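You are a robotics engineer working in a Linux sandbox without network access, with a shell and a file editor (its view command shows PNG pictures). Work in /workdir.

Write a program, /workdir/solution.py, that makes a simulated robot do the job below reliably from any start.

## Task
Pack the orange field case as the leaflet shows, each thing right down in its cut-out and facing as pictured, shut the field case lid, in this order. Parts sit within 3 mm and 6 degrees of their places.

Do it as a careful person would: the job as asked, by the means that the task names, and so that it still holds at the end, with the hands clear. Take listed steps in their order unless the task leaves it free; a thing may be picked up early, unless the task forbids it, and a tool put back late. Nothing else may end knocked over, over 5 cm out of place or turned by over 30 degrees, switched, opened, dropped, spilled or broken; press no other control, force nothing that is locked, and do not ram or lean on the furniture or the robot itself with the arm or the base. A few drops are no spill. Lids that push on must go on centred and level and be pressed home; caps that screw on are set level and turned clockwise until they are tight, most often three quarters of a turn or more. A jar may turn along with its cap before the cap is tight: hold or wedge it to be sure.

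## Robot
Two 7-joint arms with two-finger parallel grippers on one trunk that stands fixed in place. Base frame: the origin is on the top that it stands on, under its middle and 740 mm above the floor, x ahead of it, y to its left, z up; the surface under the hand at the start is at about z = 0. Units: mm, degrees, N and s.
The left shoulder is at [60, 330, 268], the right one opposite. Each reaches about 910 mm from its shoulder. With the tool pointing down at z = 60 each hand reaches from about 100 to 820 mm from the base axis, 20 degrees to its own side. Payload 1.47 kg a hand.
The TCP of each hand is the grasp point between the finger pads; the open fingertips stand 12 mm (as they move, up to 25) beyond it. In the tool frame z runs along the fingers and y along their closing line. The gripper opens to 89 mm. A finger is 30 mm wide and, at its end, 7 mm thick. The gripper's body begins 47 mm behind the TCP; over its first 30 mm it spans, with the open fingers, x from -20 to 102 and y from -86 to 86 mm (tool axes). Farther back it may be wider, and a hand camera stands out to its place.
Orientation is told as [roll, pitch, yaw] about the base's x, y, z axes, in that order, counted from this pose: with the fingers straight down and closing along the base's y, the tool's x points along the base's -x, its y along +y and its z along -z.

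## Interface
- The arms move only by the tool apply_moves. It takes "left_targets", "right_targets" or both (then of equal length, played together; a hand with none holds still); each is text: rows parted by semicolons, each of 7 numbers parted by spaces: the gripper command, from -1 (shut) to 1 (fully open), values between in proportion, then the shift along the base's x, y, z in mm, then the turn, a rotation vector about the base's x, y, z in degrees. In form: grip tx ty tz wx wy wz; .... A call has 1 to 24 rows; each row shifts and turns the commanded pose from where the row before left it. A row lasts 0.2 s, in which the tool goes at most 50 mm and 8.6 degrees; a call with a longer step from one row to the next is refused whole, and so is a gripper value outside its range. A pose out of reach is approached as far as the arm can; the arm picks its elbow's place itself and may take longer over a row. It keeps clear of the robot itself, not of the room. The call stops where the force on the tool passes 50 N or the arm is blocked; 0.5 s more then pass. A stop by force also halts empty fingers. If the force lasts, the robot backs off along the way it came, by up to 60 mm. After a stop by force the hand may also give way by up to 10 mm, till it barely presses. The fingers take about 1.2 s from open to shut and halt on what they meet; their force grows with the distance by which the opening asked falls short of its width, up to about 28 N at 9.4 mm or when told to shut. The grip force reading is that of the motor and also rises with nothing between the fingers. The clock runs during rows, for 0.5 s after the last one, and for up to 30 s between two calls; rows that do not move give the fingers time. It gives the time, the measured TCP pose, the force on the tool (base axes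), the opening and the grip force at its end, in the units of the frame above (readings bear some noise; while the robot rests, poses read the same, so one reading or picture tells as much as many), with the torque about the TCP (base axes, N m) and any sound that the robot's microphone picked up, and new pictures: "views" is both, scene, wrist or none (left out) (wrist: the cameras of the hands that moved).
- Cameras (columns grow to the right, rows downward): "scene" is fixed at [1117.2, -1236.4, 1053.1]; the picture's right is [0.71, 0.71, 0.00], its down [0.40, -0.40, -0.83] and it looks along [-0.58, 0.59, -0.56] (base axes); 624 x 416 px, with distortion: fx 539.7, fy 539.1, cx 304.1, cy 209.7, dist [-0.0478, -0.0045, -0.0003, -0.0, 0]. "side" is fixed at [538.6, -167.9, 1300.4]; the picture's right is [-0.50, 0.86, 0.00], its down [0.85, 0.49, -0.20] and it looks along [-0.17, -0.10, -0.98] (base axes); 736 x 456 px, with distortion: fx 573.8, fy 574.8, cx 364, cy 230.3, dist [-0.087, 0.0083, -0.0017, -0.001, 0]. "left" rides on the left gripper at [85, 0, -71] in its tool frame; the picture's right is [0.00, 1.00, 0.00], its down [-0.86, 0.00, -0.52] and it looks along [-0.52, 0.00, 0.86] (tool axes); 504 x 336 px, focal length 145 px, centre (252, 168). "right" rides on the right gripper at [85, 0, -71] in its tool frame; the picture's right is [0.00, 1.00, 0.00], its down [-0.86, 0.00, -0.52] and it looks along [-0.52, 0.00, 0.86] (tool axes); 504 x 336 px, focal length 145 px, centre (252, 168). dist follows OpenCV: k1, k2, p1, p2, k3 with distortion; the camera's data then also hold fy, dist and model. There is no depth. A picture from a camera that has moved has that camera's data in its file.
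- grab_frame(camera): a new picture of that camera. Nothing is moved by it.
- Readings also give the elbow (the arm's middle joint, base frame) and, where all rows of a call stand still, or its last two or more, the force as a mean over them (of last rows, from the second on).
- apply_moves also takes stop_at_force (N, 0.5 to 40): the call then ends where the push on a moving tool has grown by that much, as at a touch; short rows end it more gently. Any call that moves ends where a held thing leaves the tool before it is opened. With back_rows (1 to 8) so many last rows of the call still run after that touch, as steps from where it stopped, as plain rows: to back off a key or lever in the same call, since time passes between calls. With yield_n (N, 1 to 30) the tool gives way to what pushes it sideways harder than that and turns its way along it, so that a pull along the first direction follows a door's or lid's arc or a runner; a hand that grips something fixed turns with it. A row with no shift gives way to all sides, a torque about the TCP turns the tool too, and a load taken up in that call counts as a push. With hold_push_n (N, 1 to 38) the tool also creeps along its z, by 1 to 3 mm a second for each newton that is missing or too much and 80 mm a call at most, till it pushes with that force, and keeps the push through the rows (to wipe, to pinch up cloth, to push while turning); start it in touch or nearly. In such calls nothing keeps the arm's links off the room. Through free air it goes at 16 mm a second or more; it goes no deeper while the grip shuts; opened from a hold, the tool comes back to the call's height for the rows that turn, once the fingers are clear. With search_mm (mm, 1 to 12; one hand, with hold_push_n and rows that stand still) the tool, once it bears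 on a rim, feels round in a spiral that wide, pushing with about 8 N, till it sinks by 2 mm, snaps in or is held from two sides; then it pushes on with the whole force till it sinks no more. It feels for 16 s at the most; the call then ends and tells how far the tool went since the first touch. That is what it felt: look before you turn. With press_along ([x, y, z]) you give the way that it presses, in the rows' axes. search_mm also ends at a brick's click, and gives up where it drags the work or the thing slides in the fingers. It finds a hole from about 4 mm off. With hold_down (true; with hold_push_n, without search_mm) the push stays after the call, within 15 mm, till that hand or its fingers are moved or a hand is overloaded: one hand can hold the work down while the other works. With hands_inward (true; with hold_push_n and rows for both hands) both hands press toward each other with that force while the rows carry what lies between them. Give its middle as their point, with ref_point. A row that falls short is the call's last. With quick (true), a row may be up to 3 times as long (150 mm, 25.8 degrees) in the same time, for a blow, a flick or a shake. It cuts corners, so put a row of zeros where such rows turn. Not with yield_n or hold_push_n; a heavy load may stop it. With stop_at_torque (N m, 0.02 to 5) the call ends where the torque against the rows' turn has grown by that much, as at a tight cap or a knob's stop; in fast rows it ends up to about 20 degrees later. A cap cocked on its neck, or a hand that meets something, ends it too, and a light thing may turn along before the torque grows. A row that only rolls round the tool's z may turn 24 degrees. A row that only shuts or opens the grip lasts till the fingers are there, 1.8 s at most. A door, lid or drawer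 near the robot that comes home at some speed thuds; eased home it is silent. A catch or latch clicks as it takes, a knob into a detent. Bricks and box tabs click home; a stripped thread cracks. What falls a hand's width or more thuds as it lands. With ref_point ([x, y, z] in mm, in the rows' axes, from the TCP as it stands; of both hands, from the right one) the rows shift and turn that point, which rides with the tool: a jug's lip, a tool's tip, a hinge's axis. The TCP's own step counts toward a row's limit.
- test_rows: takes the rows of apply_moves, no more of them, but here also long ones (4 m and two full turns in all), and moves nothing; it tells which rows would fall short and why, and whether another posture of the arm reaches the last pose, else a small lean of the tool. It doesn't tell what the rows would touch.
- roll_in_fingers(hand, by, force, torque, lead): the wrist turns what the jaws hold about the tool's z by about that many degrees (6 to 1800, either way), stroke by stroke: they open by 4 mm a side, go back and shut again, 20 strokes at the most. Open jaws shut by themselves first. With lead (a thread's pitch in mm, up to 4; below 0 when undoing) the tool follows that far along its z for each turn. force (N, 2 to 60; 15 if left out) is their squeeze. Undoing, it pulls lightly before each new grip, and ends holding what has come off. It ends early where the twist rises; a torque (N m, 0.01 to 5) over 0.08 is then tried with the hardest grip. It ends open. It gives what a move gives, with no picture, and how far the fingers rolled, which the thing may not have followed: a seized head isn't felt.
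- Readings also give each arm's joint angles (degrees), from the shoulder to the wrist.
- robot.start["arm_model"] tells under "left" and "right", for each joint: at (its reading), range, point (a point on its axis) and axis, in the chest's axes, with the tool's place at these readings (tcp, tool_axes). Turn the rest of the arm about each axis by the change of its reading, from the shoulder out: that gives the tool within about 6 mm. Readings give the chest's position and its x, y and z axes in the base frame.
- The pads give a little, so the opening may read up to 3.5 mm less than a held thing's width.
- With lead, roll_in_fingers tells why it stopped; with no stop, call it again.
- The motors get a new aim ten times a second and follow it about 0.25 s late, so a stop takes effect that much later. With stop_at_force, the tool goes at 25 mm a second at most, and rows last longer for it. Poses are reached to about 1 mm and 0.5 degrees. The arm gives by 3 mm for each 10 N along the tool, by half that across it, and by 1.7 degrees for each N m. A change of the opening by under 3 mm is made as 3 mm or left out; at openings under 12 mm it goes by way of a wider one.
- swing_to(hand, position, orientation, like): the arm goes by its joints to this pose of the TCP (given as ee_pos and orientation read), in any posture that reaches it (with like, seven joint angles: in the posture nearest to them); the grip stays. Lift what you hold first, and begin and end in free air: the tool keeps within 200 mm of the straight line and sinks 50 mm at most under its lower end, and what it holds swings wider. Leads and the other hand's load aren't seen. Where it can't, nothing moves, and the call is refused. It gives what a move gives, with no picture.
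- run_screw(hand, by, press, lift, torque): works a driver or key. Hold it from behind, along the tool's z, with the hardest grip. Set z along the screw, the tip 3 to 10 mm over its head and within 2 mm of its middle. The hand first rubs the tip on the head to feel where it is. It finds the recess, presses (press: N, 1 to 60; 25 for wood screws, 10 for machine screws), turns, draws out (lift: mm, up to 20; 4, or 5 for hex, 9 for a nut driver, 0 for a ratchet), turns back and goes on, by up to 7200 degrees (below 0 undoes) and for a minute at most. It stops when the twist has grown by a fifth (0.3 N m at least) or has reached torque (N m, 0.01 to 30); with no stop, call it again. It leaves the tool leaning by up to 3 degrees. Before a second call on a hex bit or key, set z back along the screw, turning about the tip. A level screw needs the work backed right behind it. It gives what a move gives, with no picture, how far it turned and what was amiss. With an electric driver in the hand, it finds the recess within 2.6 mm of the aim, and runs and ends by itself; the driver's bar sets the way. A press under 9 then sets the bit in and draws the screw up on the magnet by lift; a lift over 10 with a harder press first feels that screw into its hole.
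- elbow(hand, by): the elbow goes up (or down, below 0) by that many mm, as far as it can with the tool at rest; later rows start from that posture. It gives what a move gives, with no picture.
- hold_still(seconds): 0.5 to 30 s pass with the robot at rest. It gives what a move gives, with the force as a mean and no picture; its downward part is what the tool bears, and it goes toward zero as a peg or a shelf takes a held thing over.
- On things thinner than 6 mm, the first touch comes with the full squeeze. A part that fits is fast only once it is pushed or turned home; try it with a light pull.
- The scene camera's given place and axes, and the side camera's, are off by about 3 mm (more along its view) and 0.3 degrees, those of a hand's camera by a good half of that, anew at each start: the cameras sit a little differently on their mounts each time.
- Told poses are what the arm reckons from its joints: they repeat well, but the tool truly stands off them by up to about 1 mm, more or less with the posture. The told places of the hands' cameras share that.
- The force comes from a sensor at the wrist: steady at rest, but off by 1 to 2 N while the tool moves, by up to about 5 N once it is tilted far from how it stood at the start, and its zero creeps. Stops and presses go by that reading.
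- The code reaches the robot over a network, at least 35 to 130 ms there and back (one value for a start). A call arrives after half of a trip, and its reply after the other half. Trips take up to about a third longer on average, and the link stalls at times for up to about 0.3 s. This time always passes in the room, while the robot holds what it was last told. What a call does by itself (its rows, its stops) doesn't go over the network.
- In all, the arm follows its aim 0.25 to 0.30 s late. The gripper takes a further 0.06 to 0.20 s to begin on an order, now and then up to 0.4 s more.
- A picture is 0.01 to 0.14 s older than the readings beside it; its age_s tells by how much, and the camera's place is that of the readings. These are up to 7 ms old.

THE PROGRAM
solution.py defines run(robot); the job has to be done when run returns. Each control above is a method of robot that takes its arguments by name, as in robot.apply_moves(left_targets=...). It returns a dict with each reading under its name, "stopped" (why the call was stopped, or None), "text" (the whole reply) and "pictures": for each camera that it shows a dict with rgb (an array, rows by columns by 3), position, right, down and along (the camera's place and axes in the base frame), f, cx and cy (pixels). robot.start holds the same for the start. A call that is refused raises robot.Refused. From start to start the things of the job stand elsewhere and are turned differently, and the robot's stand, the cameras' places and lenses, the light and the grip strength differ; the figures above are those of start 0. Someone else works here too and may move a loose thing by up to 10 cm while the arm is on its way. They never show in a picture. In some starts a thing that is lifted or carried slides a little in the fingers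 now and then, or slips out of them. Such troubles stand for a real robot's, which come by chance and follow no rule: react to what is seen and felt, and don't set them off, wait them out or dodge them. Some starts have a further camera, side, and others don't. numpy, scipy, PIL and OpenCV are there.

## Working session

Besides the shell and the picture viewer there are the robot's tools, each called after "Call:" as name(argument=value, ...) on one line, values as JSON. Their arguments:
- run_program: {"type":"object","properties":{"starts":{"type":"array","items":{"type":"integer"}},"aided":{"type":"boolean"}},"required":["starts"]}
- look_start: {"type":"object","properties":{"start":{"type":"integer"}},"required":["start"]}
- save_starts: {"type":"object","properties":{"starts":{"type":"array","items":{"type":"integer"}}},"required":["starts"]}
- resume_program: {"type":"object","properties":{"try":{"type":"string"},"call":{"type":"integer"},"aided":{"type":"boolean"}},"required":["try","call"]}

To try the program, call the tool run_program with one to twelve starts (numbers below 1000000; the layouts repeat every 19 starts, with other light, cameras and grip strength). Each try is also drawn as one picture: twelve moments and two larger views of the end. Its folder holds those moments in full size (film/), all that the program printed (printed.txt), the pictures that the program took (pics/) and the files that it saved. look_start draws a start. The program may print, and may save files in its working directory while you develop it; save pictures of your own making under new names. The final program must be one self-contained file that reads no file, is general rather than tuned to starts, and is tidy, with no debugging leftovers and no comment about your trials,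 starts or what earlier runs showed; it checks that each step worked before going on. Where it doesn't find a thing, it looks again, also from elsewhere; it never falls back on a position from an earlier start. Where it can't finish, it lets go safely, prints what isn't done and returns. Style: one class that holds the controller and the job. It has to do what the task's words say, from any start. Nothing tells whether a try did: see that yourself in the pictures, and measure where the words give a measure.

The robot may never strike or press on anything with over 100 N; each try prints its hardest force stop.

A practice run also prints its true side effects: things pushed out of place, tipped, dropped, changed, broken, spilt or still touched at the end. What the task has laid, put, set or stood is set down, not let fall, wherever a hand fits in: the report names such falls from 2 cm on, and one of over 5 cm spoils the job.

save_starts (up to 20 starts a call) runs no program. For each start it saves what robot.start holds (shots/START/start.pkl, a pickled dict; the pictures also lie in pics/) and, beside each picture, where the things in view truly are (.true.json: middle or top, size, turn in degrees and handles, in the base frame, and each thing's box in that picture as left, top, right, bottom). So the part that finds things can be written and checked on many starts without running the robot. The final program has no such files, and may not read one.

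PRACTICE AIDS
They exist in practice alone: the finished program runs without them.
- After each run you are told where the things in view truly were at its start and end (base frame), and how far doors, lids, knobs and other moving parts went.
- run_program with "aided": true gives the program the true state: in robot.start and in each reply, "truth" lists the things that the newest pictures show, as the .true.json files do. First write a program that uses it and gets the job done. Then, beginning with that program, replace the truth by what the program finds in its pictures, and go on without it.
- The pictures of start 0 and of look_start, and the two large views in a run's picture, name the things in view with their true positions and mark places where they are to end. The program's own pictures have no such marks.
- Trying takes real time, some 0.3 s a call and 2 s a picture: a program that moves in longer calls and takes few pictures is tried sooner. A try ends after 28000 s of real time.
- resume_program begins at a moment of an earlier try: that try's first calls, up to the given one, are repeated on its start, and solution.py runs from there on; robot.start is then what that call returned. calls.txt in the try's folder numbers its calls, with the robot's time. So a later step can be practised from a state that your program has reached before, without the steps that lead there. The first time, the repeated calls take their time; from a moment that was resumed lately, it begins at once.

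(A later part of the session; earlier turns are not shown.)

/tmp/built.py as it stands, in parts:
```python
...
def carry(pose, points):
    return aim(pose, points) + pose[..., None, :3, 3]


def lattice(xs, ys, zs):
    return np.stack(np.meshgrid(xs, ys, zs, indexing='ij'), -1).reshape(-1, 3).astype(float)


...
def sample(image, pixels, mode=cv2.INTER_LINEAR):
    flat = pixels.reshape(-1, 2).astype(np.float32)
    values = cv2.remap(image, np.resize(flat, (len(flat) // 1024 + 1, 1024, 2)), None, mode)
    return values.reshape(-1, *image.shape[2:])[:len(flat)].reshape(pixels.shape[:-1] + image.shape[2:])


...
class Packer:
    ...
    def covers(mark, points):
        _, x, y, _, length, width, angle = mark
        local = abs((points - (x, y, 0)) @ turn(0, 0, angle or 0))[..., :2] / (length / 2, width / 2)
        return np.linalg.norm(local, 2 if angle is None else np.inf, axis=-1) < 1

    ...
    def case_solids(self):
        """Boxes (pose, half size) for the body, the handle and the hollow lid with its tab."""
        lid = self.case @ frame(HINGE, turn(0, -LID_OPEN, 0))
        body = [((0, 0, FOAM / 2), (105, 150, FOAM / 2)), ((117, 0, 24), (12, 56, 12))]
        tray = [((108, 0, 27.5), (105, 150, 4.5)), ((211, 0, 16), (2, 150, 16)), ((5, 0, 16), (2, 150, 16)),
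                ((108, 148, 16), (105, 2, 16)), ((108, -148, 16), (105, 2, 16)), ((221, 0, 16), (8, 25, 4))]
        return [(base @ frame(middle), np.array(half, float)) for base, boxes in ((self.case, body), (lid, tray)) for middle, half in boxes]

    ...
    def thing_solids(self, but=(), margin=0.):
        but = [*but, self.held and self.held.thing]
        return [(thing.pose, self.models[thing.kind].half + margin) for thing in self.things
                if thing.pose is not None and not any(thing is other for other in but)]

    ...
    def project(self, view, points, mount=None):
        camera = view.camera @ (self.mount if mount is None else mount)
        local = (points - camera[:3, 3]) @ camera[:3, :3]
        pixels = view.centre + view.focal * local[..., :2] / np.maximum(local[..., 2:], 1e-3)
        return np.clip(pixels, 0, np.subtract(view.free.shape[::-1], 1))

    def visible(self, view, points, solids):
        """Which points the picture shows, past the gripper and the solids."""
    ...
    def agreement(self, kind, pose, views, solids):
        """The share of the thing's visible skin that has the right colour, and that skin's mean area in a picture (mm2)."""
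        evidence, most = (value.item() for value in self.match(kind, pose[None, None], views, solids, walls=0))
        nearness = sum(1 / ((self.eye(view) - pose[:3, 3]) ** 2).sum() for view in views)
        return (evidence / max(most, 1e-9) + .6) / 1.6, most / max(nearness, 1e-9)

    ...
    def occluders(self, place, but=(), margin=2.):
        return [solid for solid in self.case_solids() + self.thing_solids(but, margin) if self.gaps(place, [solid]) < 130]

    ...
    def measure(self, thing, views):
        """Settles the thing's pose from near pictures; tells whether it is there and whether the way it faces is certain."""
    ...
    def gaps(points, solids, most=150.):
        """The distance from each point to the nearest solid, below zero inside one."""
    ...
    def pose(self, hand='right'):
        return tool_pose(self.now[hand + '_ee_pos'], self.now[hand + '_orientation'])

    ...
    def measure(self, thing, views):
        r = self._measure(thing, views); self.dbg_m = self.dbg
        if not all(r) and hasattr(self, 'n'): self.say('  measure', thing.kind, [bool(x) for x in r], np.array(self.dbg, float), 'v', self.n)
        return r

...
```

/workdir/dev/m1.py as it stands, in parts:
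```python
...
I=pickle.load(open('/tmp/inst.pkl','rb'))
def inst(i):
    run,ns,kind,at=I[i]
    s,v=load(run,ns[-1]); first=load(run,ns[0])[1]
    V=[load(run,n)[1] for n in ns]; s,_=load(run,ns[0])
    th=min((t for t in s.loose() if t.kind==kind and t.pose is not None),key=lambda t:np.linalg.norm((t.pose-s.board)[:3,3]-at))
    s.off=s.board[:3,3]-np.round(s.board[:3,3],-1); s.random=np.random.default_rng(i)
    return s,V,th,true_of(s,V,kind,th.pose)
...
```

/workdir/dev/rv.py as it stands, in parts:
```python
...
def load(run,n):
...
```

View /tmp/a.png

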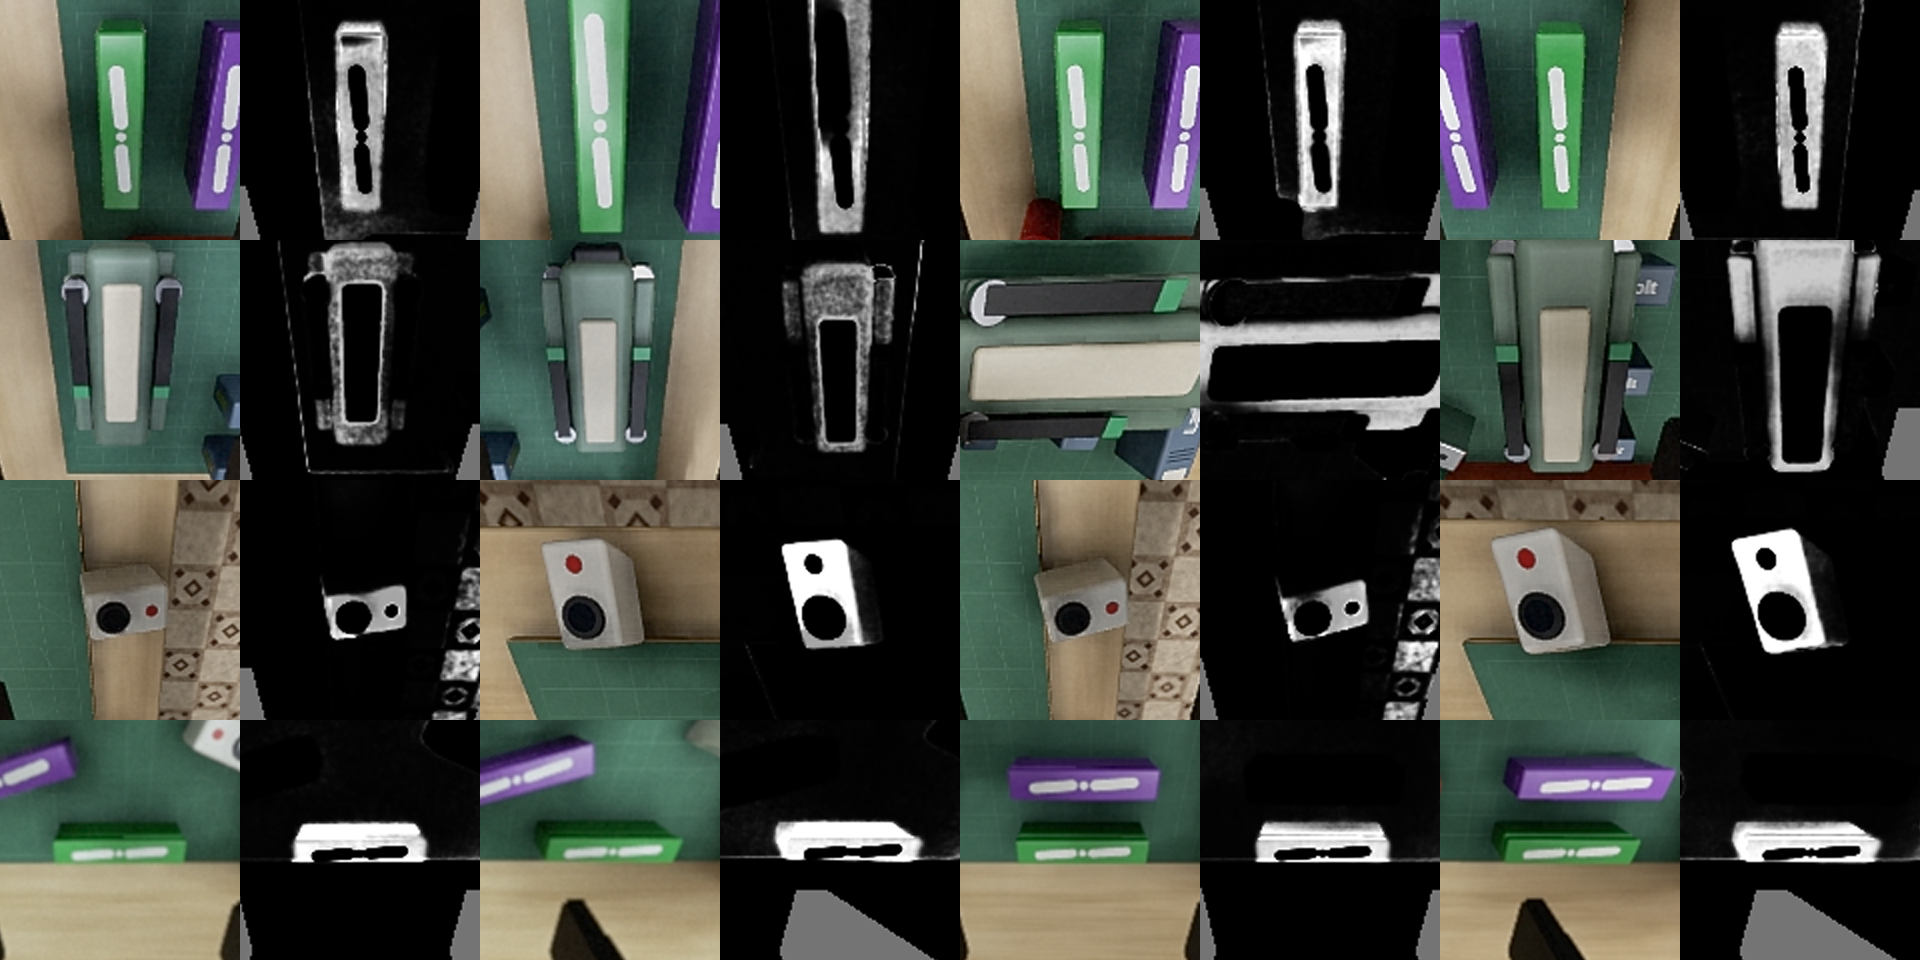

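```bash
cd /workdir/dev; export OMP_NUM_THREADS=1 OPENBLAS_NUM_THREADS=1; cat > m5.py <<'E'
from m1 import *
import collections
R={r[0]:r for r in pickle.load(open('/tmp/m1.pkl','rb'))}
def job(i):
    if i not in R or np.linalg.norm(R[i][4])>2 or abs(R[i][5])>5: return []
    s,V,th,t=inst(i); s.measure(th,V); m=s.models[th.kind]; o=[]
    run,ns=I[i][:2]; v=load(run,ns[-1]+1)[1]
    if v.tag=='still_there' and s.agreement(th.kind,th.pose,[v],[])[0]>.3: V=V+[v]
    s,_=load(run,ns[0]); sol=s.occluders(th.pose[:3,3],[],3)
    sol=[x for x in sol if np.linalg.norm((x[0]-th.pose)[:3,3])>20]
    for v in V:
        rgb=cv2.GaussianBlur(v.rgb,(0,0),.6)/s.white/255; hsv=cv2.cvtColor(rgb,cv2.COLOR_RGB2HSV)
        if th.pose[2,2]>.9:
            P=lattice(np.arange(-60,60,2.),np.arange(-30,30,2.),[0]); lab=np.full(len(P),-1)
            for k,mk in enumerate(m.marks):
                big=(*mk[:4],mk[4]+4,mk[5]+4,mk[6]); small=(*mk[:4],mk[4]-3.5,mk[5]-3.5,mk[6])
                lab[s.covers(big,P)]=-1; c=s.covers(small,P); lab[c]=k; P[c,2]=mk[3]
            W=carry(th.pose,P); ok=s.visible(v,W,sol)
            for k,mk in enumerate(m.marks):
                if mk[0]!='text' and (ok&(lab==k)).sum()>3: o.append((th.kind+':'+mk[0],run,sample(hsv,s.project(v,W[ok&(lab==k)]))))
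        G=carry(s.board,lattice(np.arange(-130,131,20.),np.arange(-380,381,20.),[9])); G=G[np.linalg.norm(G-th.pose[:3,3],axis=1)<130]
        allsol=s.case_solids()+s.thing_solids([],8)+[(th.pose,m.half+8)]
        G=G[s.visible(v,G,allsol)&(s.gaps(G,allsol)>3)]
        if len(G)>3: o.append(('mat',run,sample(hsv,s.project(v,G))))
    return o
if __name__=='__main__':
    with Pool(2) as p: O=sum(p.map(job,range(len(I))),[])
    pickle.dump(O,open('/tmp/m5.pkl','wb'))
    D=collections.defaultdict(list)
    for k,run,x in O: D[k].append(x)
    for k,x in sorted(D.items()):
        x=np.concatenate(x); 
        if 'red' in k: x[:,0]=(x[:,0]+180)%360-180
        q=np.percentile(x,[1,5,50,95,99],axis=0); print('%-18s'%k,'H',q[:,0].round().astype(int),'S',q[:,1].round(2),'V',q[:,2].round(2))
E
python m5.py
```

```text
camera:black       H [ 26  68 217 265 308] S [0.02 0.04 0.26 0.69 0.76] V [0.01 0.02 0.08 0.23 0.29]
camera:white       H [11 18 31 46 76] S [0.02 0.03 0.06 0.12 0.16] V [0.3  0.42 0.68 0.89 0.98]
checker:olive      H [ 68  84 121 145 150] S [0.05 0.1  0.18 0.27 0.34] V [0.28 0.31 0.55 0.73 0.79]
checker:yellow     H [43 44 48 51 52] S [0.4  0.53 0.68 0.81 0.87] V [0.5  0.57 0.77 0.95 1.02]
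drone:black        H [ 11  29 239 324 344] S [0.01 0.02 0.04 0.14 0.32] V [0.06 0.09 0.19 0.26 0.29]
drone:olive        H [ 49  95 130 150 157] S [0.08 0.1  0.15 0.2  0.22] V [0.22 0.28 0.44 0.66 0.78]
drone:white        H [33 35 38 42 44] S [0.07 0.08 0.1  0.14 0.19] V [0.6  0.68 0.78 0.98 1.01]
green box:green    H [116 119 124 128 131] S [0.25 0.33 0.52 0.64 0.7 ] V [0.27 0.34 0.54 0.76 0.87]
green box:white    H [  8  14  41 282 344] S [0.01 0.01 0.03 0.06 0.08] V [0.53 0.59 0.78 1.01 1.03]
hub:black          H [ 19  37 225 323 340] S [0.01 0.02 0.06 0.18 0.31] V [0.04 0.07 0.16 0.24 0.28]
hub:white          H [ 15  31 243 299 336] S [0.01 0.01 0.02 0.05 0.1 ] V [0.35 0.46 0.73 0.93 0.98]
mat                H [133 141 147 156 158] S [0.33 0.34 0.38 0.43 0.49] V [0.13 0.2  0.37 0.51 0.56]
pack:blue          H [208 210 213 216 218] S [0.18 0.2  0.26 0.33 0.37] V [0.22 0.28 0.49 0.69 0.76]
pack:white         H [12 26 36 44 70] S [0.02 0.03 0.06 0.09 0.11] V [0.58 0.67 0.82 1.   1.04]
pink pot:pink      H [316 330 336 341 343] S [0.19 0.25 0.34 0.45 0.47] V [0.52 0.59 0.75 0.96 1.03]
purple box:purple  H [266 268 272 276 278] S [0.31 0.38 0.54 0.68 0.72] V [0.29 0.36 0.59 0.76 0.81]
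purple box:white   H [  7  14 177 332 346] S [0.   0.01 0.02 0.07 0.1 ] V [0.52 0.6  0.81 0.95 1.03]
red pot:red        H [-82  -2   2   4 106] S [0.47 0.53 0.67 0.86 0.93] V [0.31 0.41 0.62 0.78 0.81]
teal pot:teal      H [177 178 181 185 187] S [0.32 0.37 0.53 0.68 0.73] V [0.24 0.27 0.49 0.73 0.78]
```

```bash
cd /workdir; ls; ls src dev; wc -l src/*; cat src/1_head.py
```

```text
__pycache__
dev
pics
runs
shots
solution.py
src
start0
dev:
base.py
build.sh
cal.pkl
cal5.npy
cam.py
casefit.py
col.pkl
collect.py
core0.py
data.py
ed.py
hd.py
layouts.pkl
lg.py
m0.py
m1.py
m2.py
m3.py
m4.py
m5.py
mont.py
p1.py
p2.py
p3.py
p4.py
p5.py
p6.py
per.py
q1.py
q2.py
q3.py
q4.py
q5.py
q6.py
rig.py
rv.py
st.py
t1.py
t10.py
t11.py
t12.py
t2.py
t3.py
t4.py
t5.py
t6.py
t7.py
t8.py
t9.py
tl.py

src:
1_head.py
2_models.py
3_see.py
4_move.py
5_look.py
6_plan.py
7_job.py
8_debug.py
9_tail.py
  185 src/1_head.py
  116 src/2_models.py
  395 src/3_see.py
  188 src/4_move.py
  115 src/5_look.py
  112 src/6_plan.py
  268 src/7_job.py
   77 src/8_debug.py
    4 src/9_tail.py
 1460 total
"""Packs the field case as its leaflet shows and shuts the lid.

Everything is measured with the right hand's camera. Poses are 4 x 4 matrices in the base frame, in mm
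and degrees. A thing's own frame has z up and x toward its front; the case's frame lies on the table
under its middle, with x toward the handle.
"""
from types import SimpleNamespace as Record

import cv2
import numpy as np
from scipy.optimize import least_squares
from scipy.spatial.transform import Rotation

# Heights above the table, and the case's dimensions.
BOARD, FLOOR, FOAM, RIM = 9., 31., 51., 53.
TRAY, HINGE, LID_OPEN, TAB, PLAY = (202.4, 292.4), (-108., 0., 53.), 102., 48., 1.6

# The leaflet, in its order: thing, its cut-out in the case's frame, the way it faces.
LEAFLET = [('drone', -63, -76, -90),
           ('pack', 15, -126, 0), ('pack', 15, -88, 0), ('pack', 15, -50, 0), ('pack', 15, -12, 0),
           ('hub', 81, -70, -90),
           ('green box', -80, 76, -90), ('purple box', -40, 76, -90),
           ('camera', 8, 46, -90), ('checker', 8, 110, -90),
           ('red pot', 66, 34, 0), ('teal pot', 66, 77, 0), ('pink pot', 66, 120, 0)]

# Colours, in light and in shade: hue and its spread, least and most saturation, least and most brightness.
COLOURS = {'mat': [(144, 14, .22, .65, .08, .55)], 'wood': [(37, 5, .27, .55, .2, 1)], 'orange': [(19, 6, .62, 1, .15, 1)],
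           'black': [(0, 180, 0, .4, 0, .27)], 'white': [(0, 180, 0, .1, .42, 1), (40, 10, 0, .17, .6, 1)],
           'grey': [(55, 30, 0, .24, .22, .45)], 'olive': [(120, 22, .1, .21, .3, .85)], 'blue': [(214, 16, .14, .6, .08, 1)], 'green': [(120, 7, .38, .9, .15, .9)],
           'purple': [(274, 14, .22, .8, .1, 1)], 'yellow': [(49, 5, .5, 1, .25, 1)], 'teal': [(178, 10, .25, .9, .12, .9)],
           'red': [(2, 5, .4, 1, .5, 1), (4, 6, .76, 1, .1, .5)], 'pink': [(336, 12, .15, .6, .25, 1), (356, 10, .35, .64, .15, .45)]}

# Things: size, how well their colour holds on their walls, and the patches on their tops, the flat top itself
# first (colour, x, y, z, length, width, turn; a turn of None is a disc).
PROPELLER = [('white', 21.05, 1, 18.7, 32.7, 7.4, 4), ('white', -21.05, -1, 18.7, 32.7, 7.4, 4), ('white', 0, 0, 18.6, 5.4, 5.4, None)]
THINGS = {
    'drone': ((120, 55, 38), 0, [('olive', -2.8, 0, 13.5, 109.5, 32, 0), ('black', -17.9, 20.9, 15.7, 51.5, 9, 0),
                                 ('black', -17.9, -20.9, 15.7, 51.5, 9, 0), ('white', -8.1, 0, 17.8, 75.2, 17.3, 0)]),
    'pack': ((74, 19, 35), .5, [('blue', .4, 0, 16.7, 73.6, 18, 0), ('text', -13, 0, 17.5, 34, 7, 0), ('white', 32.6, 0, 17.6, 9.1, 11.9, 0)]),
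    'hub': ((96, 22, 36), 0, [('white', 0, 0, 17.1, 93.9, 20, 0)] + [('black', x, 0, 18, 11.6, 4.7, 0) for x in (-33, -11, 11, 33)]),
    'camera': ((44, 28, 41), 0, [('white', 0, 0, 15.6, 43.6, 27.7, 0), ('black', 8.9, 0, 18.8, 18, 18, None), ('red', -12.1, 0, 17.9, 6.4, 6.4, None)]),
    'checker': ((52, 26, 36), .5, [('yellow', 0, 0, 16.8, 51.7, 25.7, 0), ('black', -17, 0, 18.4, 7.4, 7.4, None), ('olive', 7, 0, 18, 30, 16, 0)]),
    **{colour + ' box': ((104, 22, 37), .5, [(colour, 0, 0, 17.9, 103, 21.2, 0)] + PROPELLER) for colour in ('green', 'purple')},
    **{colour + ' pot': ((28, 28, 38), .5, [(colour, 0, 0, 18.4, 27.4, 27.4, None), ('text', 0, 0, 19, 18, 6, 0)]) for colour in ('red', 'teal', 'pink')}}

# Where the hands wait, and the places (x, y and height in the board's frame) from which the table is searched.
PARKED = {'left': (300, 420, 420), 'right': (480, -300, 400)}
CASE_VIEWS = [(10, 0, 200, 180), (20, 40, 120, 260), (20, -40, 120, 100), (-20, 0, 110, 180)]
PACKED_VIEWS = [(20, -70, 130, 180), (20, 70, 130, 180), (-10, -40, 130, 100), (-10, 40, 130, 260)]
TABLE_VIEWS = [(90, -150), (90, -380), (-60, -400), (-50, -270), (20, 0), (90, 110), (60, 330), (-70, 400), (-60, 270)]

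# Ways to come at a thing, the plainest first: the spare opening, and a change in the tool's frame that leans the hand
# away from what is near and keeps the finger on that side shallow and close to the thing.
APPROACHES = [(12, np.zeros(6)), (6, np.zeros(6))] + [
    (spare, np.array((0, side * shift, -lift, side * roll, 0, 0)))
    for spare, shift, lift, roll in ((8, 1.3, 3.4, 12), (12, 2.5, 1.5, 24)) for side in (-1, 1)]

# Offsets along and across the fingers' pads that are tried when a thing meets the rim of its cut-out.
POKES = [(0, 0), (.8, .8), (-.8, -.8), (.8, -.8), (-.8, .8), (2, 0), (-2, 0), (0, 1.8), (0, -1.8)]

# Holds on the lid's tab, while the lid leans back and from there on: the tool's lean, and where on the pads the tab lies.
TAB_HIGH, TAB_LOW = (20, 5, 15), (12, 7, 7)

DOWN = np.diag([-1., 1., -1.])


def turn(*vector):
    return Rotation.from_rotvec(np.array(vector, float), degrees=True).as_matrix()


def frame(position=(0, 0, 0), axes=np.eye(3)):
    pose = np.eye(4)
    pose[:3, :3], pose[:3, 3] = axes, position
    return pose


def nudge(change):
    """Poses from rows of a shift and a rotation vector."""
    change = np.asarray(change, float)
    pose = np.tile(np.eye(4), change.shape[:-1] + (1, 1))
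    axes = Rotation.from_rotvec(change[..., 3:].reshape(-1, 3), degrees=True).as_matrix()
    pose[..., :3, :3], pose[..., :3, 3] = axes.reshape(change.shape[:-1] + (3, 3)), change[..., :3]
    return pose


def moved(pose, change):
    """The pose shifted along, and turned on the spot about, the base's axes."""
    step = nudge(change)
    result = step @ pose
    result[..., :3, 3] = pose[..., :3, 3] + step[..., :3, 3]
    return result


def difference(pose, origin):
    """The change that moves origin to pose."""
    twist = Rotation.from_matrix(pose[:3, :3] @ origin[:3, :3].T).as_rotvec(degrees=True)
    return np.r_[pose[:3, 3] - origin[:3, 3], twist]


def tool_pose(position, angles=(0, 0, 180)):
    return frame(position, Rotation.from_euler('xyz', angles, degrees=True).as_matrix() @ DOWN)


def tool_angles(pose):
    return Rotation.from_matrix(pose[:3, :3] @ DOWN).as_euler('xyz', degrees=True)


def aim(pose, vectors):
    return np.asarray(vectors) @ np.swapaxes(pose[..., :3, :3], -1, -2)


def carry(pose, points):
    return aim(pose, points) + pose[..., None, :3, 3]


def lattice(xs, ys, zs):
    return np.stack(np.meshgrid(xs, ys, zs, indexing='ij'), -1).reshape(-1, 3).astype(float)


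def unit(vectors):
    return vectors / (np.linalg.norm(vectors, axis=-1, keepdims=True) + 1e-12)


def about(pivot, change):
    """The change, given in the pivot's frame, as seen from outside."""
    return pivot @ nudge(change) @ np.linalg.inv(pivot)


def at_pads(change):
    """A change of the tool's pose, made about the middle of the pads' hold."""
    return about(frame((0, 0, 17)), change)


def raised(pose, height):
    return frame((0, 0, height)) @ pose


def drawn_back(tool, distance):
    return tool @ frame((0, 0, -distance))


def fingertip(opening):
    """How far the fingertips stand beyond the TCP."""
    return np.sqrt(55 ** 2 - (opening / 2 - 9) ** 2) - 30


def outline(length, width, disc, step, corner):
    """Points on the border of a rectangle or disc, with their outward directions."""
    if disc:
        angles = np.linspace(0, 2 * np.pi, max(8, int(np.pi * length / step)), endpoint=False)
        normals = np.c_[np.cos(angles), np.sin(angles), 0 * angles]
        return normals * length / 2, normals
    points, normals = [], []
    for normal in np.array([(1., 0, 0), (-1, 0, 0), (0, 1, 0), (0, -1, 0)]):
        out, along = (length, width) if normal[0] else (width, length)
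        reach = max(along / 2 - corner, along / 6)
        for place in np.linspace(-reach, reach, max(2, int(along / step))):
            points.append(normal * out / 2 + place * np.cross(normal, (0, 0, 1)))
            normals.append(normal)
    return np.array(points), np.array(normals)


def sample(image, pixels, mode=cv2.INTER_LINEAR):
    flat = pixels.reshape(-1, 2).astype(np.float32)
    values = cv2.remap(image, np.resize(flat, (len(flat) // 1024 + 1, 1024, 2)), None, mode)
    return values.reshape(-1, *image.shape[2:])[:len(flat)].reshape(pixels.shape[:-1] + image.shape[2:])


class Setback(Exception):
    """A step did not work out."""


class Packer:
    def __init__(self, robot):
        self.robot = robot
        self.now = dict(robot.start)
        self.arms = robot.start['arm_model']
        self.random = np.random.default_rng(0)
        self.opening = {'left': 89., 'right': 89.}
        self.mount, self.white = np.eye(4), np.ones(3, np.float32)
        self.case = self.board = None
        self.things = [Record(kind=kind, pose=None, slot=None, tried=[]) for kind, *_ in LEAFLET]
        self.held = None
        self.models = {kind: self.model(kind) for kind in THINGS}
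```

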